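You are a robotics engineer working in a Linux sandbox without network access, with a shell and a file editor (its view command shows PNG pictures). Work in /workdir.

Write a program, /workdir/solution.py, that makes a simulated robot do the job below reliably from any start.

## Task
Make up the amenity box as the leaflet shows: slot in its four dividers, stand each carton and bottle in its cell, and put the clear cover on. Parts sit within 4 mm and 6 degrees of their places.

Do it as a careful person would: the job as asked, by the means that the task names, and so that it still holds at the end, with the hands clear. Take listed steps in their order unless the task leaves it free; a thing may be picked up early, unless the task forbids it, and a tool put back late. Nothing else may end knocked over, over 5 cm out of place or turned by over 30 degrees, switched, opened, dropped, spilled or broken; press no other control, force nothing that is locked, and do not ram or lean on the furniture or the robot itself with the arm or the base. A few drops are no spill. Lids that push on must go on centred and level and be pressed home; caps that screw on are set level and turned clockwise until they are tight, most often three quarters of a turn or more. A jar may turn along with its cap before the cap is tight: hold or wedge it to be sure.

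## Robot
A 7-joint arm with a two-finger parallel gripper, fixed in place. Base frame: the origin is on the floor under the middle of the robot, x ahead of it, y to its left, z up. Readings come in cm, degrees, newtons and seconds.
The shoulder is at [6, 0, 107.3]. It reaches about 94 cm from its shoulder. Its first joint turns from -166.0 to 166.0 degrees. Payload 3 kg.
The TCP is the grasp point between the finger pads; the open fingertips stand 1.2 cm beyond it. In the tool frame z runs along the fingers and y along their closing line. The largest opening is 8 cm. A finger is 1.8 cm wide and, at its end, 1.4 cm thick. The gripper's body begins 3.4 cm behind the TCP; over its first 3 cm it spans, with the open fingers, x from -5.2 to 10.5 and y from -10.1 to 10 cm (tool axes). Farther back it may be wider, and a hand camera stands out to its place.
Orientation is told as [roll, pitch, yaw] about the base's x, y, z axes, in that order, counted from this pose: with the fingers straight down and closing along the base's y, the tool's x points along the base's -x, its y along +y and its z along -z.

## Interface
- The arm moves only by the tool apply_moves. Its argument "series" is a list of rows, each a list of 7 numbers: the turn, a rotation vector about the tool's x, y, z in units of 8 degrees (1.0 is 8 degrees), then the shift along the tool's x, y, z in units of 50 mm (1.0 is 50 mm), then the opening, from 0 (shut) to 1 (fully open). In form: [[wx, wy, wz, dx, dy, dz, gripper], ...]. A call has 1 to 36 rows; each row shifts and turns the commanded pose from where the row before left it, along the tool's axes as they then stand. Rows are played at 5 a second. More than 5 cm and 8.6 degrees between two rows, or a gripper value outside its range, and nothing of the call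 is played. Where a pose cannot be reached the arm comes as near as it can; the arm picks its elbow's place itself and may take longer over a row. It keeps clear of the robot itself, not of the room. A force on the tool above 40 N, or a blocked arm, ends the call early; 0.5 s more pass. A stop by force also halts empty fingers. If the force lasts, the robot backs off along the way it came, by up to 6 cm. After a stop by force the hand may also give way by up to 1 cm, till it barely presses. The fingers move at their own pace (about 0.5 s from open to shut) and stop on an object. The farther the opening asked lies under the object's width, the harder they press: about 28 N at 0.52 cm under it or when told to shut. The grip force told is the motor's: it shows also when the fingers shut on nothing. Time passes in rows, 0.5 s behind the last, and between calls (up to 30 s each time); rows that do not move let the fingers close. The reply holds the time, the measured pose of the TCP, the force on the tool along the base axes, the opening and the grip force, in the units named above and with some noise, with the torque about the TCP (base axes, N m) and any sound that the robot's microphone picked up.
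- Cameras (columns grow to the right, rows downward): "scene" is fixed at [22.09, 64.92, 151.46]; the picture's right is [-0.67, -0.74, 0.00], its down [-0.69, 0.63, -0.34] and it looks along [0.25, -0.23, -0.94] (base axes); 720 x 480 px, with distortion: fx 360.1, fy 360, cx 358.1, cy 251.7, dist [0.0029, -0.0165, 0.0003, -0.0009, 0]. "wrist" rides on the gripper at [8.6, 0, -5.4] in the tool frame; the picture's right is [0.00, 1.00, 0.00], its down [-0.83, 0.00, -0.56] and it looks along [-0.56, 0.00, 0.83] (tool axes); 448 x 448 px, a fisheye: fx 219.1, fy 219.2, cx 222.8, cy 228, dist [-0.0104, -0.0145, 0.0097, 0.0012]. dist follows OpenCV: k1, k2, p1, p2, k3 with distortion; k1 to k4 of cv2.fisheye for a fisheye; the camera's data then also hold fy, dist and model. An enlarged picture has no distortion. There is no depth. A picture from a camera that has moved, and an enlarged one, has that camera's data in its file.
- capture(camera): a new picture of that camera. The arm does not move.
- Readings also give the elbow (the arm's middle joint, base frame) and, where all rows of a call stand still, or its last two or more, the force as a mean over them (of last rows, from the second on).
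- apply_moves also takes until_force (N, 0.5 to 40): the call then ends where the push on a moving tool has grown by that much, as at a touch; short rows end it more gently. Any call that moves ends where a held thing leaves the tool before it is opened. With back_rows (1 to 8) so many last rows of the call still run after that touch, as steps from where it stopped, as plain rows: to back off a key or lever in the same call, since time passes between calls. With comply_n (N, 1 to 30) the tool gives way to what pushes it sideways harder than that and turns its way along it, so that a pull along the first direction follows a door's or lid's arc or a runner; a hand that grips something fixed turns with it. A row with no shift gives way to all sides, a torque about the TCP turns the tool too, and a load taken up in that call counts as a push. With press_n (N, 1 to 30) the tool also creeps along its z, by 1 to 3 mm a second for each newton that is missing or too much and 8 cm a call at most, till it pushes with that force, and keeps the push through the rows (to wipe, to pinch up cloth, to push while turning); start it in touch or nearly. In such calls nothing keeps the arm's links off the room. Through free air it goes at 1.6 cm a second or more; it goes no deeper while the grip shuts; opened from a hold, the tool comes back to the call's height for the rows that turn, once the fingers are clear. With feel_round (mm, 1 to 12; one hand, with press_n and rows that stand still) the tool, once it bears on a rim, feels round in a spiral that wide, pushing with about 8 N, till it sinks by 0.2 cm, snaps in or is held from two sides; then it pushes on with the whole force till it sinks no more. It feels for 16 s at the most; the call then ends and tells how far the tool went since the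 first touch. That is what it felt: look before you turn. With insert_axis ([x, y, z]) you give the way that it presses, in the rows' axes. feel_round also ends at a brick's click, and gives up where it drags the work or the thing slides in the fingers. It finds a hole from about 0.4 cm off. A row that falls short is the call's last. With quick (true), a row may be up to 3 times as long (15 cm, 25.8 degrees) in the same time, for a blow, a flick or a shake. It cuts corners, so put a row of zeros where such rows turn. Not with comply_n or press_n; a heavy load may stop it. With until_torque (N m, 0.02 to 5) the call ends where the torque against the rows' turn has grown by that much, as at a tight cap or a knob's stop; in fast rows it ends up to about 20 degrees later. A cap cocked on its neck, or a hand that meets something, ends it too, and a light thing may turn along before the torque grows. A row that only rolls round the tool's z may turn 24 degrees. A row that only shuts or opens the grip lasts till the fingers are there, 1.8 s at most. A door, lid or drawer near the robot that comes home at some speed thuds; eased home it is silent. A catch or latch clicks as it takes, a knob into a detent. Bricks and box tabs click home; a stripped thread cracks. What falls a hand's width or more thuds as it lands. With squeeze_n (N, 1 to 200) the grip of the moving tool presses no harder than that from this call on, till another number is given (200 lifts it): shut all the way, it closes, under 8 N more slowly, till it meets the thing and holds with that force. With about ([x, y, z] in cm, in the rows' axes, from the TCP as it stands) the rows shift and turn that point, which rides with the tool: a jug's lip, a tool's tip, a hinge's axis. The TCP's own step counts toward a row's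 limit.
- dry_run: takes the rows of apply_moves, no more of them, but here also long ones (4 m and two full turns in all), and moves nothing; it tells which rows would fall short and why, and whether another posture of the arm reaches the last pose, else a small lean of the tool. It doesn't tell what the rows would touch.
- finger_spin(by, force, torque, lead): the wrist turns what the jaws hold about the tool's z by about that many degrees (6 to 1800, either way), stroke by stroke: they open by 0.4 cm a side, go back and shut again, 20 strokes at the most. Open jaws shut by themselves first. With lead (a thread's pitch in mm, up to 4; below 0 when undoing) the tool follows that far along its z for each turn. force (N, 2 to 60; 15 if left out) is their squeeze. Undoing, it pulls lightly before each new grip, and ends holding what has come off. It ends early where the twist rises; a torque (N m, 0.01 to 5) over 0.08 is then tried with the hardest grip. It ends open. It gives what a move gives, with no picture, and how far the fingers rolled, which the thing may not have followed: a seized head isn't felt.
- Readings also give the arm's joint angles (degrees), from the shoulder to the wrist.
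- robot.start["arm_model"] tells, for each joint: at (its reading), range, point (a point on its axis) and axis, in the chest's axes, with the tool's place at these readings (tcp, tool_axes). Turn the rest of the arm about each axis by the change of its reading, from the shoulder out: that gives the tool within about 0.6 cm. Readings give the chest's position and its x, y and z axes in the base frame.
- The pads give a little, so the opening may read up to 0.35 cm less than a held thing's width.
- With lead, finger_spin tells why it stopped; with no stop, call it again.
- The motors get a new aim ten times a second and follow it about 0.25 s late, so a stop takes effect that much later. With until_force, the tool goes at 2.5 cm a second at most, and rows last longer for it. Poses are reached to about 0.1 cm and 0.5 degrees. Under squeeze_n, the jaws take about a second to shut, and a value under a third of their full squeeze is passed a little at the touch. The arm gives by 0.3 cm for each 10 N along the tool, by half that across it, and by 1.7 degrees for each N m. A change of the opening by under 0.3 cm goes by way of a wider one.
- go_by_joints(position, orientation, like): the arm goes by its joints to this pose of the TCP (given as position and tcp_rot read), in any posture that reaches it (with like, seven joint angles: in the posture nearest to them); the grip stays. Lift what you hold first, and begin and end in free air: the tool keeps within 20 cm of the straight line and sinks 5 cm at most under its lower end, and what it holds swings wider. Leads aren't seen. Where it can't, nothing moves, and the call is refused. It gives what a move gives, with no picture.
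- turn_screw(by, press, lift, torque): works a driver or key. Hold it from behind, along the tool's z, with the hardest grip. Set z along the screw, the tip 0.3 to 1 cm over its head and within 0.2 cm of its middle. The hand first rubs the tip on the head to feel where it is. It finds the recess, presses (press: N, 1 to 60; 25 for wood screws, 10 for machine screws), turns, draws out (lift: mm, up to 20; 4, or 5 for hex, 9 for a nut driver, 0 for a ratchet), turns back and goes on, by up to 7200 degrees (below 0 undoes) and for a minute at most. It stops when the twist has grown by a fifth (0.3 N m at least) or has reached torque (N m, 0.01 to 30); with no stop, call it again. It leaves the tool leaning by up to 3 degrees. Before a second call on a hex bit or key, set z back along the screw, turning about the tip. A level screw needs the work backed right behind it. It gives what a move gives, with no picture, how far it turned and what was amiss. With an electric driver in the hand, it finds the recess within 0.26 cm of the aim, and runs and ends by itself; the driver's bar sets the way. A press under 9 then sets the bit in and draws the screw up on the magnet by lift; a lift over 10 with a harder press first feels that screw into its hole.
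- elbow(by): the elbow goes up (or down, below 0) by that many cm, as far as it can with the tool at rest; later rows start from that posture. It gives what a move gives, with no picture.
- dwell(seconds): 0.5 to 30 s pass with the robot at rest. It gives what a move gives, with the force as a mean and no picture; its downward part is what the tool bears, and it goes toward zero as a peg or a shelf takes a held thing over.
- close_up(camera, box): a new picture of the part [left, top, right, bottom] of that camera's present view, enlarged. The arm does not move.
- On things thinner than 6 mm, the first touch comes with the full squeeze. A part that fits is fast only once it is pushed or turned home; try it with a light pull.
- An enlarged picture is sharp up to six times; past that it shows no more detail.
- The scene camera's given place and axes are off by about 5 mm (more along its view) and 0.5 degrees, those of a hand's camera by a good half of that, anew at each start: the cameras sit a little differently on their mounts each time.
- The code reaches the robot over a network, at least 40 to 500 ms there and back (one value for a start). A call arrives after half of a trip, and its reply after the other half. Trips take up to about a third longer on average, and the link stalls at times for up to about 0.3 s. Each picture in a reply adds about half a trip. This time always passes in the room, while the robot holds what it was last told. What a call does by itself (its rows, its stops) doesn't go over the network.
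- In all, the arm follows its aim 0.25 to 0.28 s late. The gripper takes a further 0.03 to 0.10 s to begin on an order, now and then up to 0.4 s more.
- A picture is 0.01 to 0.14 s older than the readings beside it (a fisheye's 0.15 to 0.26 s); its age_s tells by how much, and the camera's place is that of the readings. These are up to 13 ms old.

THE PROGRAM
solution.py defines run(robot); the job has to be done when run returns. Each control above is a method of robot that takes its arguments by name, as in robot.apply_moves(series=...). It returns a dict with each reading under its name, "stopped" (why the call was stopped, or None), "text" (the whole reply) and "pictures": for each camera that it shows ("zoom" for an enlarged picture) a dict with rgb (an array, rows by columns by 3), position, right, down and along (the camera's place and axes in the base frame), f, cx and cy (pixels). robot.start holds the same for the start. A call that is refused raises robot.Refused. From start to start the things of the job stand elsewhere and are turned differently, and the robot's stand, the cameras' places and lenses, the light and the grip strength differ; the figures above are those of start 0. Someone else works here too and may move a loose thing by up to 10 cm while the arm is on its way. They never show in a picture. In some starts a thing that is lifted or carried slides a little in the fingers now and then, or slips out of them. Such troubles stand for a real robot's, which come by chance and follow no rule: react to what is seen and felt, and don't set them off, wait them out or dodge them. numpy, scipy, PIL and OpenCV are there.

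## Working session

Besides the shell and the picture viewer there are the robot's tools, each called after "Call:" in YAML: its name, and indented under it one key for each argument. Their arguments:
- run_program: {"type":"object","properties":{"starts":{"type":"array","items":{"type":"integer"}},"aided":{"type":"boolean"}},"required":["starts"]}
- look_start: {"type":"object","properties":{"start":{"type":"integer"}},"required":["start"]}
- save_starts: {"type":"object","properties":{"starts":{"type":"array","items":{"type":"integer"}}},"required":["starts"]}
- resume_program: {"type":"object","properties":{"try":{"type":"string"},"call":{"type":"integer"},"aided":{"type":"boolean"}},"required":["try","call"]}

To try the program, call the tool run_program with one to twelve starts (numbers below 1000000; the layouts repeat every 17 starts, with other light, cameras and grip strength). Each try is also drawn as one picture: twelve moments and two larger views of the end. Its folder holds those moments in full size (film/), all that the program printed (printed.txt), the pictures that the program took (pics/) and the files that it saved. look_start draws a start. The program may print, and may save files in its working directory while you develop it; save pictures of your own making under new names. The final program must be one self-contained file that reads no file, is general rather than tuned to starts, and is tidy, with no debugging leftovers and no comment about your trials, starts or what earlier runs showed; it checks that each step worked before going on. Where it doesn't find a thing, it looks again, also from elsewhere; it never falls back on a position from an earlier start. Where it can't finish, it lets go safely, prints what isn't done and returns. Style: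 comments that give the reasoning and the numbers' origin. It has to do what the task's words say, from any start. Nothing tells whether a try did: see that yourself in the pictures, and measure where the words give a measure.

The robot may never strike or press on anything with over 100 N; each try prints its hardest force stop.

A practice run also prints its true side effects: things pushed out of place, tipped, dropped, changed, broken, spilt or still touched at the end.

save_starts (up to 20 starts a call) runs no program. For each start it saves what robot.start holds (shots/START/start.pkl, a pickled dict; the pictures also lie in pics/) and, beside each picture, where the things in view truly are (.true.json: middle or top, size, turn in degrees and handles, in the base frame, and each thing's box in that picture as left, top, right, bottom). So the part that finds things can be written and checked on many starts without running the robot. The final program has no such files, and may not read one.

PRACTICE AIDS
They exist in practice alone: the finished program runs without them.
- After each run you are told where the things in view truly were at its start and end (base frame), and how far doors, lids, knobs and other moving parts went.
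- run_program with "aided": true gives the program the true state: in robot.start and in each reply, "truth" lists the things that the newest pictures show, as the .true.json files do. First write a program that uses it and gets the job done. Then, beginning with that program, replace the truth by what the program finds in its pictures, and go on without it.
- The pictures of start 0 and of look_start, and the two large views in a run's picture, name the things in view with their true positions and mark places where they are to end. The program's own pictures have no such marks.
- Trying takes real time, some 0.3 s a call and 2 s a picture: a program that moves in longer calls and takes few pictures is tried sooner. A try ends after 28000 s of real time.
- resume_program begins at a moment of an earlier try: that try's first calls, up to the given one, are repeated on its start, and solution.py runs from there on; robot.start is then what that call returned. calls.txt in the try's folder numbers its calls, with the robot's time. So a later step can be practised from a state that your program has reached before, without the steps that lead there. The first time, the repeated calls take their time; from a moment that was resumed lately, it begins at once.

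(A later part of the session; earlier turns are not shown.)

```bash
cd /workdir && sed -n 1,560p solution.py
```

```text
"""Makes up the amenity box: four dividers, four cartons, two bottles and the clear cover, in the leaflet's order.

Everything is found with the wrist camera: roughly by colour, then exactly by fitting the edges of a model to
enlarged pictures. The slots and cells leave about 1 mm of play, so the camera's seat on the hand is measured
first, and the box and the part in the hand are measured again, in the same pictures, just before each insertion.

The job is a loop that takes the next step from whatever state things are in: find a thing that is lost, carry on
with the part in the hand, check a part that has gone in, or plan a new move. A part that slips, is moved or does
not sit right therefore needs no routine of its own: it counts as lost, is found again, and is regrasped till it
stands upright.
"""

import collections
import contextlib
import functools
import itertools

import cv2
import numpy as np
from scipy import ndimage
from scipy.optimize import least_squares
from scipy.spatial.transform import Rotation

# ----------------------------------------------------------------------------------------------
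# Poses: 4x4 matrices, lengths in cm, angles in degrees unless a name says otherwise.
# ----------------------------------------------------------------------------------------------

X, Y, Z = np.eye(3)
inverse = np.linalg.inv
rng = np.random.default_rng(0)


def pose(position=(0, 0, 0), axes=np.eye(3)):
    """One pose, or one for each row of positions."""
    T = np.zeros((*np.shape(position)[:-1], 4, 4))
    T[..., :3, :3], T[..., :3, 3], T[..., 3, 3] = axes, position, 1
    return T


def shift(x=0.0, y=0.0, z=0.0):
    return pose((x, y, z))


def turn(axis, degrees):
    return pose(axes=Rotation.from_rotvec(np.radians(degrees) * np.asarray(axis, float)).as_matrix())


def twist(v):
    """The pose for a shift v[:3] and a rotation vector v[3:] (radians)."""
    return pose(v[:3], cv2.Rodrigues(np.asarray(v[3:], float))[0])


def untwist(T):
    return np.r_[T[:3, 3], Rotation.from_matrix(T[:3, :3]).as_rotvec()]


def apply(T, points):
    """The points moved by the pose, or by each of many."""
    offset = T[:3, 3] if T.ndim == 2 else T[:, None, :3, 3]
    return np.asarray(points, float) @ np.swapaxes(T[..., :3, :3], -1, -2) + offset


def unit(v):
    return v / np.maximum(np.linalg.norm(v, axis=-1, keepdims=True), 1e-9)


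def wrap(degrees, period=360.0):
    return (degrees + period / 2) % period - period / 2


def heading(v):
    return np.degrees(np.arctan2(v[..., 1], v[..., 0]))


def angle(a, b):
    return float(np.degrees(np.arccos(np.clip(unit(np.asarray(a, float)) @ unit(np.asarray(b, float)), -1, 1))))


def gap(A, B):
    """Distance and angle between two poses."""
    v = untwist(inverse(A) @ B)
    return float(np.linalg.norm(v[:3])), float(np.degrees(np.linalg.norm(v[3:])))


def between(A, B, share):
    """The pose that far along the straight line and the shortest turn from A to B."""
    return A @ twist(share * untwist(inverse(A) @ B))


def spread(*axes):
    """All combinations of the given values, one to a row."""
    return np.stack(np.meshgrid(*axes, indexing="ij"), -1).reshape(-1, len(axes))


# ----------------------------------------------------------------------------------------------
# Shapes: solids made of blocks and of cylinders on their z axis, with sample points on the edges.
# ----------------------------------------------------------------------------------------------

def block(x, y, z):
    """A block from three ranges; a single number stands for a width centred on zero."""
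    return np.array([(-v / 2, v / 2) if np.isscalar(v) else sorted(v) for v in (x, y, z)], float).T


class Shape:
    ROUNDING = 0.05  # the radius of every edge, as measured in close-ups

    def __init__(self, blocks=(), cylinders=(), stripes=(), clear=False, floor=None, pitch=0.9):
        """cylinders: (radius, bottom, top); stripes: printed rectangles, as blocks without height;
        clear: the blocks hide nothing; floor: edges at this height are left out, since the contact
        shadow blurs them; pitch: the length of an edge's pieces."""
        self.blocks = np.array(blocks, float).reshape(-1, 2, 3)
        self.cylinders = list(cylinders)
        self.clear = clear
        round_hulls = [block(a * r, b * r, (z0, z1))
                       for r, z0, z1 in cylinders for a, b in ((2, 1), (1, 2), (1.6, 1.6))]
        self.hulls = np.array(list(self.blocks) + round_hulls)
        self.low, self.high = self.hulls[:, 0].min(0), self.hulls[:, 1].max(0)
        self.middle, self.size = (self.low + self.high) / 2, self.high - self.low
        self.corners = spread(*zip(self.low, self.high))
        self.lever = np.hypot(np.roll(self.size, 1), np.roll(self.size, 2)) / 2  # of its corners, about each axis
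        self.core = self.blocks[0].mean(0) if len(self.blocks) else self.middle  # the middle, ribs and knob aside
        rows = [row for b in self.blocks for row in self._block_edges(b, pitch)]
        rows += [row for c in cylinders for row in self._rims(*c)]
        rows = [r for r in rows if self._exposed(r[0], r[2], r[3]) and (floor is None or r[0][2] > floor + 0.01)]
        for low, high in stripes:
            for y in (low[1], high[1]):
                rows += [(np.array([x, y, high[2]]), X, Z, Z, half) for x, half in self._cuts(low[0], high[0], pitch)]
        self.point, self.tangent, self.face_a, self.face_b, self.half = map(np.array, zip(*rows))

    @staticmethod
    def _cuts(start, end, pitch):
        """Middles and half lengths of the pieces of an edge; its rounded ends are left out."""
        start, end = start + 0.08, end - 0.08
        n = max(1, round((end - start) / pitch))
        half = (end - start) / n / 2
        return [(start + (2 * i + 1) * half, half) for i in range(n)]

    def _block_edges(self, limits, pitch):
        for along in range(3):
            a, b = (along + 1) % 3, (along + 2) % 3
            for i, j in itertools.product((0, 1), repeat=2):
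                for place, half in self._cuts(*limits[:, along], pitch):
                    p = np.zeros(3)
                    p[[along, a, b]] = place, limits[i, a], limits[j, b]
                    yield p, np.eye(3)[along], np.eye(3)[a] * (2 * i - 1), np.eye(3)[b] * (2 * j - 1), half

    @staticmethod
    def _rims(radius, bottom, top, n=20):
        for a in np.arange(n) * 2 * np.pi / n:
            out = np.array([np.cos(a), np.sin(a), 0])
            for z, sign in ((bottom, -1), (top, 1)):
                yield radius * out + z * Z, np.cross(Z, out), out, sign * Z, 0.1 * radius

    def _exposed(self, p, a, b):
        """False for an edge that lies against another solid of the shape."""
        return not self.contains(p + 0.03 * np.array([a + b, a - b, b - a])).any()

    def contains(self, points, margin=0.0):
        p = points[:, None]
        inside = ((p > self.blocks[:, 0] - margin) & (p < self.blocks[:, 1] + margin)).all(2).any(1)
        for r, z0, z1 in self.cylinders:
            inside |= ((np.hypot(points[:, 0], points[:, 1]) < r + margin)
                       & (points[:, 2] > z0 - margin) & (points[:, 2] < z1 + margin))
        return inside

    def entry(self, eye, points, margin, opaque=False):
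        """How far along the rays from eye to the points (all in its frame) they meet the shape, grown by margin:
        1 at the point, and infinite if they miss. A clear shape's blocks count only if taken as opaque."""
        def slabs(blocks, rays):
            t0, t1 = ((blocks[:, i] + grow - eye) / rays[:, None] for i, grow in enumerate((-margin, margin)))
            return np.minimum(t0, t1).max(2), np.maximum(t0, t1).min(2)

        rays, first = points - eye, np.full(len(points), np.inf)
        rays = np.where(np.abs(rays) < 1e-9, 1e-9, rays)
        near = np.less(*slabs(np.array([[self.low, self.high]]), rays))[:, 0]
        rays = rays[near]
        spans = [slabs(self.blocks if opaque or not self.clear else self.blocks[:0], rays)]
        for r, z0, z1 in self.cylinders:
            a, b = (rays[:, :2] ** 2).sum(1), rays[:, :2] @ eye[:2]
            root = np.sqrt(np.maximum(b * b - a * (eye[:2] @ eye[:2] - (r + margin) ** 2), 0))
            enter, leave = slabs(block(99, 99, (z0, z1))[None], rays)
            spans.append((np.maximum(((-b - root) / a)[:, None], enter), np.minimum(((-b + root) / a)[:, None], leave)))
        enter, leave = map(np.hstack, zip(*spans))
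        first[near] = np.where((enter < leave) & (leave > 0), enter, np.inf).min(1)
        return first

    def hides(self, eye, points, margin):
        return self.entry(eye, points, margin) < 1

    def edges(self, eye):
        """Points, tangents and half lengths of the edge pieces that show from eye."""
        sight = unit(eye - self.point)
        see_a, see_b = (sight * self.face_a).sum(1), (sight * self.face_b).sum(1)
        # A rounded edge shows as a crease halfway round its fillet, or as an outline where the sight grazes it.
        middle = unit(self.face_a + self.face_b)
        graze = unit(np.cross(self.tangent, sight))
        graze *= np.sign((graze * middle).sum(1))[:, None]
        bulge = np.where(((see_a > 0) & (see_b > 0))[:, None], middle, graze)
        printed = (self.face_a * self.face_b).sum(1) > 0.5
        point = self.point + self.ROUNDING * (bulge - self.face_a - self.face_b) * ~printed[:, None]
        # The crease before a face that is barely seen would be mistaken for the outline just behind it.
        faint = (np.minimum(see_a, see_b) > 0) & (np.minimum(see_a, see_b) < 0.1)
        index = np.flatnonzero(self.clear | ((np.maximum(see_a, see_b) > 0) & ~faint))
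        point, tangent, half = [point[index]], [self.tangent[index]], [self.half[index]]
        reach = np.hypot(eye[0], eye[1])
        for r, z0, z1 in self.cylinders:
            if reach > 1.2 * r:
                for sign, (z, h) in itertools.product((1, -1), self._cuts(z0, z1, 0.4)):
                    a = np.arctan2(eye[1], eye[0]) + sign * np.arccos(r / reach)
                    point.append([[r * np.cos(a), r * np.sin(a), z]])
                    tangent.append([Z])
                    half.append([h])
        point, tangent, half = np.concatenate(point), np.concatenate(tangent), np.concatenate(half)
        shown = ~self.hides(eye, point, -self.ROUNDING * 0.9)
        return point[shown], tangent[shown], half[shown]


class Group:
    """Shapes that are fitted as one, given as (shape, pose) pairs; the first one's outline stands for them all."""

    def __init__(self, members):
        self.members, self.corners = members, members[0][0].corners

    def edges(self, eye):
        pieces = []
        for shape, T in self.members:
            point, tangent, half = shape.edges(apply(inverse(T), eye))
            point, shown = apply(T, point), np.ones(len(point), bool)
            for other, back in [(other, inverse(P)) for other, P in self.members if P is not T]:
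                shown &= ~other.hides(apply(back, eye), apply(back, point), 0.15)
            pieces.append((point[shown], tangent[shown] @ T[:3, :3].T, half[shown]))
        return map(np.concatenate, zip(*pieces))


# ----------------------------------------------------------------------------------------------
# The kit. Sizes were measured by fitting blocks to close-ups from many sides. Each part's frame
# has its origin under its middle, x along its length and z up.
# ----------------------------------------------------------------------------------------------

BASE, FLOOR, RIM = 1.0, 1.2, 3.4  # heights of the box's base plate, of the floor inside and of its walls
INNER_X, INNER_Y = 9.6, 4.0  # half its inner length and width; the front, with the short cells, is -y
WALL = 0.5
PLAIN_Y, GROOVED_Y = 1.73, -0.72  # slots of the long dividers
SHORT_XS = (-3.65, 3.05)  # slots of the short dividers
PARTITION_X = 6.5  # the low fixed wall between the bottles
SLOT, RIB = 0.47, 0.31  # width of a slot; width and depth of the ribs that form it
SHEET, SHEET_HEIGHT = 0.4, 3.2  # thickness and height of the dividers
RACK_FLOOR, CLIP_TOP = 0.6, 1.6
CLIPS = [shift(s * x, y, RACK_FLOOR) for x, y in ((7.0, 3.5), (7.0, 0.0), (5.0, -3.5)) for s in (1, -1)]
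TIP = 1.2  # how far the fingertips stand beyond the TCP
FULL_OPENING = 8.0


def rib_pair(middle):
    return [(middle + s * SLOT / 2, middle + s * (SLOT / 2 + RIB)) for s in (1, -1)]


def box_shape():
    up = (BASE, RIM)
    blocks = [block(22.9, 11.25, (0, BASE)), block(2 * INNER_X, 2 * INNER_Y, (BASE, FLOOR)),
              block((PARTITION_X - 0.15, PARTITION_X + 0.15), (-INNER_Y, -1.05), (BASE, 2.6))]
    for s in (1, -1):
        blocks.append(block(2 * (INNER_X + WALL), (s * INNER_Y, s * (INNER_Y + WALL)), up))
        blocks.append(block((s * INNER_X, s * (INNER_X + WALL)), 2 * INNER_Y, up))
        blocks += [block((s * INNER_X, s * (INNER_X - 0.3)), y, up) for y in rib_pair(PLAIN_Y) + rib_pair(GROOVED_Y)]
    blocks += [block(x, (-INNER_Y, 0.3 - INNER_Y), up) for middle in SHORT_XS for x in rib_pair(middle)]
    return Shape(blocks, floor=0)


def divider_shape(length, grooves=()):
    up = (0, SHEET_HEIGHT)
    ribs = [block(x, (-SHEET / 2 - 0.3, -SHEET / 2), up) for middle in grooves for x in rib_pair(middle)]
    return Shape([block(length, SHEET, up)] + ribs, pitch=min(0.6, length / 9))


def carton_shape(length, width, height):
    stripe = block(length, 0.18 * width, (height, height))
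    return Shape([block(length, width, (0, height))], stripes=[stripe], pitch=0.7)


def rack_shape():
    return Shape([block(20.0, 10.0, (0, RACK_FLOOR))]
                 + [block((x - 0.93, x + 0.93), (y + s * 0.26, y + s * 0.9), (RACK_FLOOR, CLIP_TOP))
                    for x, y, _ in (T[:3, 3] for T in CLIPS) for s in (1, -1)], floor=0)


BOX = box_shape()
PLAIN, GROOVED, SHORT = divider_shape(19.12), divider_shape(19.12, SHORT_XS), divider_shape(3.0)
DENTAL, SHOWER_CAP, SEWING_KIT = carton_shape(18.3, 1.8, 4.0), carton_shape(5.5, 2.3, 4.6), carton_shape(6.1, 2.3, 4.6)
CARTONS = DENTAL, SHOWER_CAP, SEWING_KIT
BOTTLE = Shape(cylinders=[(1.33, 0, 3.92), (1.05, 3.92, 5.9)])
COVER = Shape([block(21.0, 9.8, (0, 6.77))], [(0.66, 6.77, 7.63), (1.17, 7.63, 8.8)], clear=True)
RACK = rack_shape()
IN_RACK = [shift(x, y, RACK_FLOOR) for x, y in ((0, 3.5), (0, 0), (-5, -3.5), (5, -3.5))]  # the four dividers, in order
FULL_RACK = Shape([*RACK.blocks, *[b + T[:3, 3] for divider, T in zip((PLAIN, GROOVED, SHORT, SHORT), IN_RACK)
                                   for b in divider.blocks]], floor=0)
# An A3 board; its frame has the origin in the middle of its lower edge, z up the face and y into it.
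LEAFLET = Shape([block(42.0, (0, 0.3), (0, 29.7))], pitch=3.0)
LEAFLET_LEAN = 15.0
# What to keep clear of: 3 mm more in front for the doubt in its place, and its prop behind.
LEAFLET_BULK = np.array([block(42.6, (-0.3, 0.3), (0, 30)), block(20.0, (0, 12), (0, 22))])


def hand_blocks(opening):
    """The hand in the tool's frame, within the sizes given for it, as the scene camera shows it from the side:
    the body, the block on its back, the camera with its bracket, the wrist, and last the tapering fingers."""
    blocks = [block(5.4, 20.2, (-10.0, -3.4)), block((-5.3, 0), 4.4, (-8.7, -4.7)),
              block((7.0, 10.5), 4.6, (-6.4, -5.0)), block((0, 11.4), 4.6, (-10.5, -6.4)),
              block(11.0, 11.0, (-30.0, -10.0))]
    for s in (1, -1):
        pad = s * opening / 2
        blocks += [block(1.8, (pad, pad + s * 1.4), (-0.6, TIP)),
                   block(2.1, (pad + s * 0.3, pad + s * 2.6), (-3.4, -0.6))]
    return np.array(blocks)


@functools.lru_cache(maxsize=None)
def hand_shape(opening):
    """What of the hand stands in its own camera's way: the fingers, and the body as far as its rounded edge shows."""
    return Shape([block((-3.2, 1.4), 20.2, (-10.0, -3.4)), *hand_blocks(opening)[-4:]], pitch=50)


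# ----------------------------------------------------------------------------------------------
# Pictures, and the fit of a shape's edges to them.
# ----------------------------------------------------------------------------------------------


# Colours as log(red/green) and log(blue/green), which shadows leave alone, less those of the dresser's top,
# with the radius that holds nine tenths of their pixels. Read off the parts under a dozen lights.
COLOURS = dict(wood=(0.0, 0.0, 0.11), blue=(-0.66, 0.48, 0.26), green=(-0.66, -0.05, 0.22), pink=(0.0, 0.25, 0.12),
               orange=(0.02, -0.36, 0.11), tan=(-0.03, -0.23, 0.12), yellow=(-0.22, -0.21, 0.12),
               brass=(-0.19, -0.46, 0.12), white=(-0.37, 0.14, 0.1), grey=(-0.31, 0.04, 0.14),
               misty=(-0.27, 0.11, 0.11), paper=(-0.33, 0.11, 0.13))


class Mount:
    """How a camera truly sits, relative to the place and axes that it reports, and its colour cast."""

    def __init__(self):
        self.fix = np.eye(4)
        self.wood = np.array([0.43, -0.26])  # the dresser's colour in a camera without a cast

    def balance(self, views):
        """Follows the dresser's colour, the commonest one near the usual, to where it lies in these views."""
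        tints = np.concatenate([v.tint[::4, ::4].reshape(-1, 2) for v in views])
        for width in (0.08, 0.06, 0.05, 0.04, 0.04):
            weights = np.exp(-0.5 * ((tints - self.wood) ** 2).sum(1) / width ** 2) + 1e-12
            self.wood = weights @ tints / weights.sum()


class View:
    def __init__(self, picture, mount, hand=None, opening=None):
        """hand, opening: the tool's pose and the jaws' width, for a picture from the wrist."""
        self.rgb, self.mount, self.hand, self.opening = picture["rgb"], mount, hand, opening
        axes = np.array([picture["right"], picture["down"], picture["along"]]).T
        self.told = pose(picture["position"], Rotation.from_matrix(axes).as_matrix())
        self.focal = np.array([picture["f"], picture.get("fy", picture["f"])], float)
        self.centre = np.array([picture["cx"], picture["cy"]], float)
        self.model = picture.get("model")
        self.dist = np.asarray(picture.get("dist", ()), float)
        self.size = np.array(self.rgb.shape[1::-1])
        self.smooth = cv2.GaussianBlur(self.rgb.astype(np.float32) + 12, (0, 0), 0.7)  # 12 tames dark grain in ratios
        self.tint = np.log(self.smooth[..., ::2] / self.smooth[..., 1:2])

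    @property
    def pose(self):
        return self.told @ self.mount.fix

    def pixels(self, points):
        """Pixels of points given in the camera's frame."""
        xy, z = points[..., :2], points[..., 2:]
        if self.model == "fisheye":
            r = np.maximum(np.linalg.norm(xy, axis=-1, keepdims=True), 1e-9)
            a = np.minimum(np.arctan2(r, z), 1.5)
            xy = xy / r * a * np.polyval(np.r_[self.dist[::-1], 1], a * a)
        else:
            xy = xy / np.maximum(z, 1e-3)
            if self.model:
                k1, k2, p1, p2, k3 = self.dist
                r2 = np.minimum((xy ** 2).sum(-1, keepdims=True), 3.0)  # the polynomial folds back farther out
                xy = (xy * (1 + r2 * (k1 + r2 * (k2 + r2 * k3))) + r2 * [p2, p1]
                      + 2 * xy * (xy @ [p2, p1])[..., None])
        return xy * self.focal + self.centre

    def project(self, points):
        return self.pixels(apply(inverse(self.pose), points))

    def inside(self, pixels, border=2):
        ok = ((pixels >= border) & (pixels <= self.size - 1 - border)).all(-1)
        if self.model == "fisheye":  # the lens's picture is a disc that just fits the frame
            ok &= np.linalg.norm(pixels - self.size / 2, axis=-1) < self.size[0] / 2 - border
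        return ok

    def sample(self, image, pixels):
        flat = pixels.reshape(-1, 2).astype(np.float32)
        # remap takes no more than 32766 rows or columns
        grid = np.resize(flat, (-(-len(flat) // 512), 512, 2))
        out = cv2.remap(image, grid, None, cv2.INTER_LINEAR, borderMode=cv2.BORDER_REPLICATE)
        return out.reshape((-1,) + image.shape[2:])[:len(flat)].reshape(pixels.shape[:-1] + image.shape[2:])

    def likeness(self, colours, pixels):
        """From 0 to 1, how like one of the colours each pixel is."""
        tint = self.sample(self.tint, pixels) - self.mount.wood
        off = np.min([((tint - COLOURS[c][:2]) ** 2).sum(-1) / COLOURS[c][2] ** 2 for c in colours], 0)
        return 1 / (1 + off ** 2)

    def free(self):
        """A mask of the pixels that the hand leaves free, for when there are too many points to trace."""
        mask = np.ones(self.rgb.shape[:2], np.float32)
        if self.hand is not None:
            for low, high in hand_shape(round(self.opening, 1)).blocks:
                cuts = np.linspace(low[1], high[1], 9)  # in slices, as the fisheye bends long edges
                for ends in zip(cuts, cuts[1:]):
                    corners = spread((low[0], high[0]), ends, (max(low[2], -5), high[2]))
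                    outline = self.project(apply(self.hand, corners))
                    cv2.fillConvexPoly(mask, cv2.convexHull(np.clip(outline, -9000, 9000).astype(np.int32)), 0)
        return mask

    def shows(self, points, others=(), margin=0.1):
        """Which points are in the picture, and behind neither the hand nor the other (shape, pose) pairs."""
        eye = self.pose[:3, 3]
        ok = self.inside(self.project(points))
        solids = list(others)
        if self.hand is not None:
            solids.append((hand_shape(round(self.opening, 1)), self.hand))
        for shape, T in solids:
            back = inverse(T)
            ok[ok] = ~shape.hides(apply(back, eye), apply(back, points[ok]), margin)
        return ok


class Track:
    """The edges found in one view within reach (cm) of where a shape at pose T would show its own."""

    STEPS = 4  # candidate edges kept for each piece

    def __init__(self, view, shape, T, reach, others=(), colours=()):
        """colours: if given, an edge counts only where one of them shows within 5 pixels."""
        self.view = view
        to_camera = inverse(view.pose) @ T
        point, tangent, half = shape.edges(inverse(to_camera)[:3, 3])
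        shown = view.shows(apply(T, point), others, 0.1 + reach / 4)
        ends = [view.pixels(apply(to_camera, point + s * half[:, None] * tangent)) for s in (-1, 1)]
        length = np.linalg.norm(ends[1] - ends[0], axis=1)
        shown &= length > 1.0
        self.point, self.axis, self.count = point[shown], np.abs(tangent[shown]).argmax(1), int(shown.sum())
        if not self.count:
            return
        along = (ends[1] - ends[0])[shown]
        self.normal = unit(along[:, ::-1] * [1, -1])
        seen = apply(to_camera, self.point)
        middle = view.pixels(seen)
        self.base = (middle * self.normal).sum(1)
        self.scale = view.focal[0] / np.maximum(np.linalg.norm(seen, axis=1) if view.model else seen[:, 2], 1)
        # Profiles across each piece, averaged along it against the grain.
        self.span = int(np.clip(reach * np.median(self.scale), 3, 70)) + 2
        across = np.arange(-self.span, self.span + 1)
        grid = (middle[:, None, None] + across[:, None, None] * self.normal[:, None, None]
                + np.linspace(-0.4, 0.4, 5)[:, None] * along[:, None, None])
        profile = view.sample(view.smooth, grid).mean(2)
        slope = np.gradient(profile, axis=1)
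        strength = np.linalg.norm(slope, axis=2) * view.inside(grid[:, :, 2])
        left, mid, right = strength[:, :-2], strength[:, 1:-1], strength[:, 2:]
        # An edge is placed by its slope, but weighed by the slope's ratio to the brightness, which shadows leave alone.
        contrast = np.linalg.norm(slope / profile, axis=2)[:, 1:-1]
        peak = np.where((mid > left) & (mid >= right) & (left * right > 0), contrast, 0)
        if colours:
            beside = ndimage.maximum_filter1d(view.likeness(colours, grid[:, 1:-1, 2]), 11, axis=1)
            peak *= np.clip(2.5 * beside - 0.2, 0, 1)
        offset = across[1:-1] + 0.5 * (left - right) / np.minimum(left - 2 * mid + right, -1e-9)
        # 0.03 a pixel is about the weakest true edge (a wall's top against its side); grain stays under 0.01.
        self.ridge = peak ** 2 / (peak ** 2 + 0.03 ** 2)
        best = np.argsort(-peak, axis=1)[:, :self.STEPS]
        self.found = self.base[:, None] + np.take_along_axis(offset, best, 1)
        self.weight = np.take_along_axis(self.ridge * np.sqrt(peak / (peak.max(1, keepdims=True) + 1e-9)), best, 1)

    def across(self, to_camera):
        return (self.view.pixels(apply(to_camera, self.point)) * self.normal).sum(-1)

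    def misses(self, across, blur):
        """How far (pixels) each piece is from the edges within about blur (cm), how sure that is, and
        the spread that its miss is judged by."""
        sigma = np.hypot(blur * self.scale, 0.6)
        miss = self.found - across[:, None]
        like = self.weight * np.exp(-0.5 * (miss / sigma[:, None]) ** 2)
        total = like.sum(1)
        return (like * miss).sum(1) / (total + 1e-9), total / (total + 0.15), sigma

    def votes(self, moves, blur):
        """The summed strength of the edges that the pieces fall on, for many sets of moves (pixels) at once."""
        width = max(1.0, blur * np.median(self.scale))
        ridge = ndimage.grey_dilation(self.ridge, size=(1, 2 * int(width / 2) + 1))
        ridge = np.pad(ndimage.gaussian_filter1d(ridge, width / 2, axis=1), ((0, 0), (1, 1)))
        place = np.clip((moves + (self.span + 0.5)).astype(int), 0, ridge.shape[1] - 1)
        return ridge[np.arange(self.count), place].sum(1)


def linearise(tracks, placer, size):
    """Where the tracks' pieces show under the parameters x, as a function, and its slopes at zero;
    placer(x) gives each track's shape-to-camera pose."""
    def predict(x):
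        return [t.across(T) for t, T in zip(tracks, placer(x))]

    at = np.concatenate(predict(np.zeros(size)))
    return predict, np.stack([(np.concatenate(predict(1e-4 * e)) - at) / 1e-4 for e in np.eye(size)], 1)


def adjust(tracks, placer, prior, blurs, mean=0.0):
    """Gauss-Newton for the parameters under which the tracks' edges fit; they are expected within prior
    of mean. The edges are matched ever more narrowly, by blurs (cm). Returns the parameters and, for
    each piece, how surely it found an edge."""
    prior, x = np.maximum(prior, 1e-6), np.zeros(len(prior))
    predict, slopes = linearise(tracks, placer, len(x))
    for blur in np.repeat(blurs, 3):
        miss, sure, sigma = map(np.concatenate, zip(*[t.misses(a, blur) for t, a in zip(tracks, predict(x))]))
        weighted = slopes * (sure / sigma ** 2)[:, None]
        x += np.linalg.solve(weighted.T @ slopes + np.diag(prior ** -2), weighted.T @ miss + (mean - x) / prior ** 2)
    return x, sure


def fit(views, shape, T, spans, others=(), pivot=None, colours=(), slack=0.5):
    """The pose near T at which the shape's edges lie on those in the views, and the share of them that do:
    exactly zero if too few of them would be in sight.
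    spans: how far it may be shifted (cm) along and turned (degrees) about the axes of pivot, a frame
    that is the shape's own if left out. slack: how far it is expected to be off, as a share of the spans."""
    pivot = T if pivot is None else pivot
    held = inverse(pivot) @ T
    corners = apply(held, shape.corners)
    spans = np.r_[spans[:3], np.radians(spans[3:])]
    sways = spans * np.r_[1, 1, 1, [np.linalg.norm(np.cross(e, corners), axis=1).max() for e in (X, Y, Z)]]
    reach, at, share = max(0.3, np.linalg.norm(sways)), pivot, 0.0
    # A grid of poses first, since a shape's many parallel edges would trap a descent; then two descents.
    for reach, blurs in ((reach, None), (max(0.35, reach / 4), (0.1, 0.05)), (0.2, (0.04, 0.02))):
        tracks = [t for t in (Track(v, shape, at @ held, reach, others, colours) for v in views) if t.count]
        if sum(t.count for t in tracks) < 8:
            return T, 0.0
        cameras = [inverse(t.view.pose) @ at for t in tracks]

        def placer(x):
            return [camera @ twist(x) @ held for camera in cameras]

        if blurs:
            x, sure = adjust(tracks, placer, spans * slack, blurs, untwist(inverse(at) @ pivot))
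            # The few pieces across a long thing say as much about its place as the many along it.
            axes = np.concatenate([t.axis for t in tracks])
            share = float(np.average(sure, weights=np.bincount(axes)[axes] ** -0.5))
        else:
            step = 0.08
            while np.prod(2 * (sways // step) + 1) > 6000:
                step *= 1.15
            grid = spread(*[np.arange(-n, n + 1) * span / max(n, 1) for n, span in zip(sways // step, spans)])
            slopes = np.split(linearise(tracks, placer, 6)[1], np.cumsum([t.count for t in tracks]))
            x = grid[np.argmax(sum(t.votes(grid @ s.T, step) for t, s in zip(tracks, slopes)))]
        at = at @ twist(x)
    return at @ held, share


def refit(views, shape, T, narrow, wide, others=(), pivot=None):
    """As fit, for a shape that has most likely stayed put: the wide search has to fit clearly better to be believed."""
```

```bash
cd /workdir && sed -n 560,1000p solution.py
```

```text
    """As fit, for a shape that has most likely stayed put: the wide search has to fit clearly better to be believed."""
    near, far = (fit(views, shape, T, spans, others, pivot) for spans in (narrow, wide))
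    return far if far[1] > near[1] + 0.05 else near


def support(views, shape, T, others=()):
    """The number of edge pieces that the views bear out at T, less those they don't. Unlike the share, it
    counts against a pose that turns away ribs or a stripe which do show."""
    tracks = [t for t in (Track(v, shape, T, 0.15, others) for v in views) if t.count]
    return sum((t.misses(t.base, 0.02)[1] - 0.4).sum() for t in tracks)


# ----------------------------------------------------------------------------------------------
# Things, and the search for them by colour.
# ----------------------------------------------------------------------------------------------


class Thing:
    def __init__(self, name, shape, colours, spots=(), body=None, period=180, place=None, upright=np.eye(4)):
        """body: points that show one of its colours from wherever they are seen, by default a grid through
        its bulk; spots: more such (colours, points); period: the turn about z after which it looks the same;
        place: where it belongs, in the box's frame; upright: how it stands on level ground."""
        if body is None:
            inset = np.minimum(0.3, shape.size / 2.5)
            body = spread(*map(np.linspace, shape.low + inset, shape.high - inset, (7, 2, 2)))
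        self.name, self.shape, self.colours, self.period = name, shape, colours, period
        self.marks = [(colours, body), *spots]
        self.place, self.upright = place, upright
        self.pose, self.lost = None, True  # where it was last seen, in the base frame, and whether that is in doubt
        self.holder = None  # the rack or the box, if it stands in one
        self.packed = False

    def rests(self):
        """The ways it can lie on level ground, each with the number of regrasps from there to upright. A regrasp
        turns it by a right angle about the jaws' closing line, so a long part gets off its side by way of its end."""
        if self.place is None or self.shape is COVER:
            return [(0, self.upright)]
        side = 1 + (self.shape.size[0] > FULL_OPENING)
        tilts = [(0, np.eye(4)), (1, turn(Y, -90)), (2 * (self.shape not in (PLAIN, SHORT)), turn(X, 180))]
        if self.shape is not BOTTLE:  # which is always taken to lie with its x axis up
            tilts += [(side, turn(X, 90)), (side, turn(X, -90)), (1, turn(Y, 90))]
        return [(rank, self.grounded(T)) for rank, T in tilts]

    def grounded(self, T):
        """The pose turned as T is, in which it touches the ground with its middle over the origin."""
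        T = pose(axes=T[:3, :3]) @ shift(*-self.shape.core)
        return shift(z=-apply(T, self.shape.corners)[:, 2].min()) @ T

    def turned(self, T, how):
        return T @ shift(*self.shape.core) @ how @ shift(*-self.shape.core)

    def alike(self, T):
        """The poses in which it looks just as it does at T."""
        flips = [np.eye(4)] + [turn(X, 180)] * (self.shape in (PLAIN, SHORT))
        return [self.turned(T, turn(Z, yaw) @ flip) for yaw in range(0, 360, self.period or 15) for flip in flips]

    def lookalikes(self, T):
        """Poses in which it fills about the same space as at T."""
        if self.shape is COVER:
            return [T]
        turns = [np.eye(4), turn(X, 180)] + [turn(Y, 180), turn(Z, 180)] * (self.shape is GROOVED)
        if self.shape in (SHORT, SHOWER_CAP, SEWING_KIT):
            turns += [turn(Y, 90) @ t for t in turns]
        return [self.turned(T, how) for how in turns]

    def swivel(self, T, sway):
        """The turn about the vertical (degrees) that moves its ends by about sway cm, if a turn shows at T."""
        round_and_upright = not self.period and abs(T[2, 2]) > 0.7
        return 0.0 if round_and_upright else float(np.clip(50 * sway / self.shape.size.max(), 1, 12))

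    def rim(self):
        """Points on the ground 1 cm round the thing, as it stands upright."""
        corners = apply(self.upright, self.shape.corners)
        foot = corners[corners[:, 2] < corners[:, 2].min() + 3]
        (x0, y0, _), (x1, y1, _) = foot.min(0) - 1, foot.max(0) + 1
        return np.r_[spread(np.linspace(x0, x1, 6), (y0, y1), [0]), spread((x0, x1), np.linspace(y0, y1, 5)[1:-1], [0])]

    def looks(self, views, T, others=()):
        """From 0 to 1, how well its colours show if it is at T."""
        shares = []
        for colours, points in self.marks:
            points = apply(T, points)
            seen = np.concatenate([v.likeness(colours, v.project(points))[v.shows(points, others)] for v in views])
            shares.append(seen.sum() / (len(seen) + 1))
        return float(np.mean(shares))


def circle(radius, z):
    return np.array([turn(Z, a)[:3, 0] * radius + z * Z for a in range(0, 360, 45)])


def fixtures():
    """The leaflet, the box and the rack."""
    lean = turn(X, -LEAFLET_LEAN)
    apron = np.r_[spread(np.linspace(-20, 20, 9), [-0.8], [0]), spread((-21.8, 21.8), (0.3, 1.5), [0])]
    apron = apply(inverse(lean), apron)
    margin = np.r_[spread(np.linspace(-20.3, 20.3, 9), [0], (0.7, 2.5)), spread((-20.3, 20.3), [0], (5, 8))]
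    tray = np.r_[spread(np.linspace(-11, 11, 7), (-5.2, 0, 5.2), [BASE]),
                 spread((-9.8, 0, 9.8), (-4.2, 4.2), [RIM - 0.2])]
    base = spread(np.linspace(-9.6, 9.6, 7), (-4.6, -1.8, 1.8, 4.6), [RACK_FLOOR])
    return (Thing("leaflet", LEAFLET, ("paper",), [(("wood",), apron)], margin, period=360, upright=lean),
            Thing("box", BOX, ("tan",), body=tray),
            Thing("rack", FULL_RACK, ("yellow",), body=base, period=360))


def parts():
    """What goes into the box, in the leaflet's order, each centred in the slot or cell that the leaflet draws it in."""
    def cell(left, right, front, back):
        return shift((left + right) / 2, (front + back) / 2, FLOOR)

    def bottle(name, left, right):
        spots = [(("white",), circle(0.7, 5.8)), (("yellow",), circle(1.2, 4.1))]
        body = np.r_[circle(1, 0.5), circle(1, 3)]
        return Thing(name, BOTTLE, ("white", "yellow"), spots, body, period=0, place=cell(left, right, *row))

    half, (first, second) = SHEET / 2, SHORT_XS
    row = (-INNER_Y, GROOVED_Y - half)
    return [
        Thing("plain long divider", PLAIN, ("white", "grey"), place=shift(0, PLAIN_Y, FLOOR)),
        Thing("grooved long divider", GROOVED, ("grey",), period=360, place=shift(0, GROOVED_Y, FLOOR)),
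        Thing("left short divider", SHORT, ("grey",), place=cell(first, first, *row) @ turn(Z, 90)),
        Thing("right short divider", SHORT, ("grey",), place=cell(second, second, *row) @ turn(Z, 90)),
        Thing("blue dental kit", DENTAL, ("blue",), place=cell(0, 0, PLAIN_Y + half, INNER_Y)),
        Thing("green dental kit", DENTAL, ("green",), place=cell(0, 0, GROOVED_Y + half, PLAIN_Y - half)),
        Thing("shower cap", SHOWER_CAP, ("pink",), place=cell(-INNER_X, first - half, *row)),
        Thing("sewing kit", SEWING_KIT, ("orange",), place=cell(first + half, second - half, *row)),
        bottle("left bottle", second + half, PARTITION_X - 0.15),
        bottle("right bottle", PARTITION_X + 0.15, INNER_X),
        Thing("cover", COVER, ("misty",), [(("brass",), circle(0.6, 8.7))],
              spread(np.linspace(-10, 10, 7), (-4.4, 4.4), (0.4, 6.4)), place=shift(z=FLOOR)),
    ]


class Plan:
    """A map of the ground round a centre, on which the views are laid at any height."""

    CELL = 0.4

    def __init__(self, views, centre, radius):
        self.views, self.radius, self.centre = views, radius, np.asarray(centre, float)
        steps = np.arange(-radius - 24, radius + 24, self.CELL)  # 24: half the leaflet, the widest thing
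        self.points = spread(steps, steps, [0]).reshape(len(steps), len(steps), 3) + self.centre
        self.pixels, self.layers = {}, {}

    def layer(self, colours, height):
        """For each cell, how well the views agree that one of the colours is that high over it."""
        level = round(height / self.CELL)
        if level not in self.pixels:
            self.pixels[level] = []
            for view in self.views:
                seen = apply(inverse(view.pose), self.points + level * self.CELL * Z).astype(np.float32)
                ok = seen[..., 2] > 0.4 * np.linalg.norm(seen, axis=2)
                pixels = view.pixels(seen[ok]).astype(np.float32)
                free = view.inside(pixels) & (view.sample(view.free, pixels) > 0.5)
                ok[ok] = free
                self.pixels[level].append((ok, pixels[free]))
        if (colours, level) not in self.layers:
            total, count = np.zeros((2, *self.points.shape[:2]), np.float32)
            for view, (ok, pixels) in zip(self.views, self.pixels[level]):
                if len(pixels):
                    total[ok] += view.likeness(colours, pixels)
                    count += ok
            self.layers[colours, level] = total / (count + 0.2)
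        return self.layers[colours, level]

    def candidates(self, thing, more=()):
        """Yields (score, pose), best first, for the thing standing upright on the ground: its colours should
        fill its bulk, and not the ground round it. more: the marks of what it holds, in its frame."""
        rest, marks = thing.upright, [*thing.marks, *more]
        groups = [(colours, apply(rest, points), 1 / len(marks)) for colours, points in marks]
        bodies = groups[:1] + groups[len(thing.marks):]
        first = np.max([self.layer(colours, points[:, 2].min()) for colours, points, _ in bodies], 0)
        near = np.linalg.norm(self.points - self.centre, axis=2) < self.radius
        width = thing.shape.size[1] if thing.place is None else 0  # what a holder holds may hide its middle
        seeds = np.argwhere(near & (ndimage.maximum_filter(first, max(7, int(width / self.CELL))) > 0.4))
        groups.append((thing.colours, thing.rim(), -0.5 / (1 + len(more))))
        yaws = np.arange(0, 360 if more else max(thing.period, 1), np.clip(90 / thing.shape.size.max(), 3, 12))
        scores = np.zeros((len(yaws), len(seeds)), np.float32)
        cells = seeds @ [len(first), 1]
        for row, yaw in zip(scores, yaws):
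            for colours, points, weight in groups:
                offsets = np.rint(apply(turn(Z, yaw), points)[:, :2] / self.CELL).astype(int) @ [len(first), 1]
                for offset, height in zip(offsets, points[:, 2]):
                    row += weight / len(points) * self.layer(colours, height).take(cells + offset, mode="clip")
        scores, yaws = scores.max(0), yaws[scores.argmax(0)]
        while scores.size and scores.max() > 0.15:
            i = scores.argmax()
            yield float(scores[i]), pose(self.points[tuple(seeds[i])]) @ turn(Z, yaws[i]) @ rest
            scores[np.linalg.norm(seeds - seeds[i], axis=1) * self.CELL < 2.0] = 0


# ----------------------------------------------------------------------------------------------
# The search for a part that has fallen, and may lean on anything in any way.
# ----------------------------------------------------------------------------------------------


class Evidence:
    """What enlarged views say about colours at any point in space, beyond what the known things explain."""

    STEP = 2  # pixels to a cell

    def __init__(self, views, known):
        """known: (shape, pose, colours) triples; no colours for a thing that may show any."""
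        self.views, self.maps, self.cache = views, [], {}
        for view in views:
            pixels = spread(*[np.arange(0, n, self.STEP) for n in view.size]).astype(float)
            ahead = apply(view.pose, np.c_[(pixels - view.centre) / view.focal, np.ones(len(pixels))])
            depth, explained = np.full(len(pixels), np.inf), np.ones(len(pixels))
            for shape, T, colours in [*known, (hand_shape(round(view.opening, 1)), view.hand, ())]:
                entry = shape.entry(apply(inverse(T), view.pose[:3, 3]), apply(inverse(T), ahead), 0.08, opaque=True)
                nearer = entry < depth
                if nearer.any():
                    depth[nearer] = entry[nearer]
                    explained[nearer] = view.likeness(colours, pixels[nearer]) if colours else 1
            self.maps.append((pixels, depth, explained))

    def at(self, colours, points):
        """From -0.5 to 1, the mean over the views; one in which a point is hidden says nothing."""
        total = np.zeros(points.shape[:-1], np.float32)
        for i, (view, (pixels, depth, explained)) in enumerate(zip(self.views, self.maps)):
            cells = -(-view.size // self.STEP)
            if (colours, i) not in self.cache:
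                like = view.likeness(colours, pixels)
                weight = like * (1 - explained) - 0.5 * (1 - like)
                self.cache[colours, i] = ndimage.gaussian_filter(weight.reshape(cells), 1).ravel()
            seen = apply(inverse(view.pose), points)
            u, v = np.rint(view.pixels(seen) / self.STEP).astype(int).T
            cell = np.clip(u * cells[1] + v, 0, len(depth) - 1)
            shown = (u >= 0) & (u < cells[0]) & (v >= 0) & (v < cells[1]) & (seen[:, 2] < depth[cell] + 0.3)
            total += self.cache[colours, i][cell] * shown
        return total / len(self.views)

    def candidates(self, thing, centre, radius):
        """Yields (score, pose), best first and each 0.5 cm or more from the others. Thousands of guesses start
        where the colours show and climb by ever smaller random steps; the worse ones drop out on the way."""
        shape, count = thing.shape, 4000
        corners = shape.corners - shape.middle

        def placed(places, axes, points):
            return (axes @ (points - shape.middle).T).transpose(0, 2, 1) + places[:, None]

        def rate(places, axes):
            places[:, 2] = np.maximum(places[:, 2], centre[2] - (axes[:, 2] @ corners.T).min(1))
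            marks = [self.at(colours, placed(places, axes, points).reshape(-1, 3)) for colours, points in thing.marks]
            return np.mean([mark.reshape(len(places), -1).mean(1) for mark in marks], 0)

        colours, points = thing.marks[-1]
        seeds = centre + rng.uniform([-radius, -radius, 0], [radius, radius, shape.size.max() / 2 + 6], (300000, 3))
        odds = np.maximum(self.at(colours, seeds), 0).astype(float) ** 4 + 1e-12
        seeds = seeds[rng.choice(len(seeds), count, p=odds / odds.sum())]
        rests = np.array([rest[:3, :3] for _, rest in thing.rests()])
        tilts = Rotation.from_rotvec(rng.normal(0, 0.4, (count, 3)) * rng.random((count, 1)))
        yaws = Rotation.from_rotvec(rng.uniform(0, 2 * np.pi, (count, 1)) * Z)
        axes = (tilts * yaws).as_matrix() @ rests[rng.integers(len(rests), size=count)]
        places = seeds - axes @ (points.mean(0) - shape.middle)
        scores = rate(places, axes)
        for step, rounds, keep in ((1.6, 3, 1500), (1.0, 8, 500), (0.5, 20, 200), (0.25, 40, 100), (0.12, 40, 100)):
            for _ in range(rounds):
                moves = rng.normal(0, step, (len(places), 6)) * (rng.random((len(places), 6)) < 0.5)
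                tried = places + moves[:, :3], axes @ Rotation.from_rotvec(moves[:, 3:] / shape.lever).as_matrix()
                rated = rate(*tried)
                better = rated > scores
                places[better], axes[better], scores[better] = tried[0][better], tried[1][better], rated[better]
            best = np.argsort(-scores)[:keep]
            places, axes, scores = places[best], axes[best], scores[best]
        taken = np.zeros((0, 8, 3))
        for score, place, turned, outline in zip(scores, places, axes, placed(places, axes, shape.corners)):
            if (np.linalg.norm(taken[:, None] - outline[:, None], axis=3).min(2).max(1) > 0.5).all():
                taken = np.r_[taken, outline[None]]
                yield float(score), pose(place, turned) @ shift(*-shape.middle)


# ----------------------------------------------------------------------------------------------
# The arm: reach, clearance and moves.
# ----------------------------------------------------------------------------------------------

DOWN = np.diag([-1.0, 1.0, -1.0])  # the tool's axes at orientation [0, 0, 0]
# From the arm model: the wrist lies 20.7 behind the TCP and 8.8 off the tool's axis, and gets
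# 71.9 from the shoulder; 0.9 of that is kept back, since a straight elbow steers badly.
WRIST_BACK, WRIST_ASIDE, MAX_STRETCH = 20.7, 8.8, 71.0
SPIN_RANGE = (-112.0, 202.0)  # the last joint's range less 7 degrees, as the hand's yaw against the arm's heading


class Trouble(Exception):
    """A step did not work out; the caller looks again and decides."""


def tool_pose(position, yaw, lean=(0, 0, 0)):
    """Fingers down and leaned by a rotation vector (degrees), then turned till the camera looks toward yaw."""
    return pose(position, turn(Z, yaw)[:3, :3] @ Rotation.from_rotvec(lean, degrees=True).as_matrix() @ DOWN)


def yaw_of(T):
    """The yaw that tool_pose takes to give T."""
    x, z = -T[..., :3, 0], -T[..., :3, 2]
    return heading(x - x[..., 2:] / (1.0001 + z[..., 2:]) * z)


def lean_of(T):
    """The lean that tool_pose takes to give T."""
    return turn(Z, -yaw_of(T))[:3, :3] @ unit(np.cross(-Z, T[:3, 2])) * angle(-Z, T[:3, 2])


def solid_blocks(blocks, poses):
    """Middles, axes and half sizes of the blocks at each of the poses."""
    poses = np.reshape(poses, (-1, 4, 4))
    middles = np.einsum("kij,nj->kni", poses[:, :3, :3], blocks.mean(1)) + poses[:, None, :3, 3]
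    halves = (blocks[:, 1] - blocks[:, 0]) / 2
    return middles.reshape(-1, 3), np.repeat(poses[:, :3, :3], len(blocks), 0), np.tile(halves, (len(poses), 1))


class Obstacles:
    def __init__(self, solids):
        """solids: (blocks, pose) pairs."""
        self.middles, self.axes, self.halves = map(np.concatenate, zip(*[solid_blocks(*s) for s in solids]))
        self.extents = np.einsum("nij,nj->ni", np.abs(self.axes), self.halves)

    def gaps(self, blocks, poses, enough=1.0):
        """The least gap to the blocks at each of the poses, below zero where they overlap and capped at enough.
        It is the widest separation along the 15 axes that can part two blocks, so it never overstates."""
        middles, axes, halves = solid_blocks(blocks, poses)
        extents = np.einsum("nij,nj->ni", np.abs(axes), halves)
        i, j = np.nonzero((np.abs(middles[:, None] - self.middles) - extents[:, None] - self.extents).max(2) < enough)
        gaps = np.full(len(middles) // len(blocks), float(enough))
        if len(i):
            a, b = axes[i].transpose(0, 2, 1), self.axes[j].transpose(0, 2, 1)
            ways = np.concatenate([a, b, unit(np.cross(a[:, :, None], b[:, None]).reshape(-1, 9, 3) + 1e-7)], 1)
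            apart = (np.abs(ways @ (middles[i] - self.middles[j])[..., None])
                     - np.abs(ways @ axes[i]) @ halves[i][..., None]
                     - np.abs(ways @ self.axes[j]) @ self.halves[j][..., None])
            np.minimum.at(gaps, i // len(blocks), apart.max((1, 2)))
        return gaps

    def clearance(self, blocks, poses, enough=1.0):
        return self.gaps(blocks, poses, enough).min()


class Arm:
    def __init__(self, robot):
        self.robot = robot
        self.shoulder = np.array(robot.start["chest position"]) + robot.start["arm_model"]["point"][0]
        self.grip = float(np.clip(robot.start["gripper_width"] / FULL_OPENING, 0, 1))
        self.bias = np.eye(4)
        self.take(robot.start)

    def take(self, reply):
        self.reply = reply
        axes = Rotation.from_euler("xyz", reply["tcp_rot"], degrees=True).as_matrix() @ DOWN
        self.at = pose(reply["position"], axes) @ self.bias
        self.scatter = np.eye(4)
        self.opening = reply["gripper_width"]
        self.force = np.array(reply.get("mean force", reply["contact_force"]), float)
        return reply

    def correct(self, T):
        """The readings stray up to 1 mm from the pose that a picture tells, which the parts are measured from."""
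        self.bias, self.at = self.bias @ inverse(self.at) @ T, T

    # Where the hand can be. These take whole arrays of points or poses too.

    def polar(self, point):
        """Distance and heading from the shoulder's axis."""
        v = point[..., :2] - self.shoulder[:2]
        return np.linalg.norm(v, axis=-1), heading(v)

    def around(self, radius, bearing, z):
        return np.r_[self.shoulder[:2] + radius * turn(Z, bearing)[:2, 0], z]

    def stretch(self, T):
        """How far the wrist has to be from the shoulder, at the least."""
        x, y, z = np.einsum("...ij,...i->j...", T[..., :3, :3], self.shoulder - T[..., :3, 3])
        return np.hypot(np.hypot(x, y) - WRIST_ASIDE, z + WRIST_BACK)

    def spin(self, T):
        middle = np.mean(SPIN_RANGE)
        return middle + wrap(yaw_of(T) - self.polar(T[..., :3, 3])[1] - middle)

    def reaches(self, T):
        stretch, spin = self.stretch(T), self.spin(T)
        return (stretch > 25) & (stretch < MAX_STRETCH) & (spin > SPIN_RANGE[0]) & (spin < SPIN_RANGE[1])

    def swing(self, A, B):
        """Poses from A to B, with the hand spinning the way that its last joint allows. The line is straight,
        which keeps a load over the dresser, unless it is long enough to cut in toward the robot."""
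        ends = np.array([[*T[:3, 3], *self.polar(T[:3, 3]), self.spin(T), *lean_of(T)] for T in (A, B)])
        change = ends[1] - ends[0]
        n = int(max(gap(A, B)[0] / 3.5, abs(change[4] + change[5]) / 7.5, np.linalg.norm(change[6:]) / 5)) + 1
        return [tool_pose((x, y, z) if abs(change[4]) < 75 else self.around(r, bearing, z), bearing + spin, lean)
                for x, y, z, r, bearing, spin, *lean in ends[0] + np.linspace(0, 1, n + 1)[1:, None] * change]

    # Moves.

    def rows(self, path, step, sweep=8.0):
        """Rows from the measured pose through the poses of path, by at most step cm and sweep degrees,
        each with the pose that it leads to."""
        rows, last = [], self.at @ self.scatter
        for goal in path:
            distance, degrees = gap(last, goal)
            n = max(1, int(np.ceil(max(distance / step, degrees / sweep))))
            stops = [between(last, goal, i / n) for i in range(n + 1)]
            for A, B in zip(stops, stops[1:]):
                v = untwist(inverse(A) @ B)
                rows.append(([*(np.degrees(v[3:]) / 8).tolist(), *(v[:3] / 5).tolist(), self.grip], B))
            last = goal
        return rows

    def still(self, n):
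        return [[0.0] * 6 + [self.grip]] * n

    def play(self, rows, **options):
        return self.take(self.robot.apply_moves(series=rows, **options))

    def follow(self, path, step=4.0, rest=0, exact=True, **options):
        """Moves through the poses and rests for that many rows. False if a stop ended it; a row that
        merely falls short is no stop, so an exact move's arrival is checked too."""
        while len(path):
            rows = self.rows(path, step)
            now, later = rows[:32], rows[32:]
            if self.play([row for row, _ in now] + self.still(0 if later else rest), **options)["stopped"]:
                return False
            distance, degrees = gap(self.at, now[-1][1])
            if exact and (distance > 0.8 or degrees > 3):
                raise Trouble(f"the arm ended {distance:.1f} cm and {degrees:.0f} degrees from its aim")
            # Friction scatters each landing by about 0.5 mm; making up for all of that would double the next one's.
            limits = np.repeat([0.06, np.radians(0.2)], 3)
            self.scatter = twist(np.clip(0.6 * untwist(inverse(self.at) @ now[-1][1]), -limits, limits))
            path = [T for _, T in later]
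        return True

    def set_opening(self, width, **options):
        self.grip = float(np.clip(width / FULL_OPENING, 0, 1))
        self.play(self.still(1), **options)


# ----------------------------------------------------------------------------------------------
# What is known of the dresser and the things on it, how it is found out, and the way between them.
# ----------------------------------------------------------------------------------------------

DRESSER_HEIGHT = 80.0  # a first guess for the search; calibrate() measures it
# From here the whole depth of the dresser shows above the fingers, which pass over the 29 cm leaflet.
SURVEY_RADIUS, SURVEY_HEIGHT = 62.0, 36.0
```

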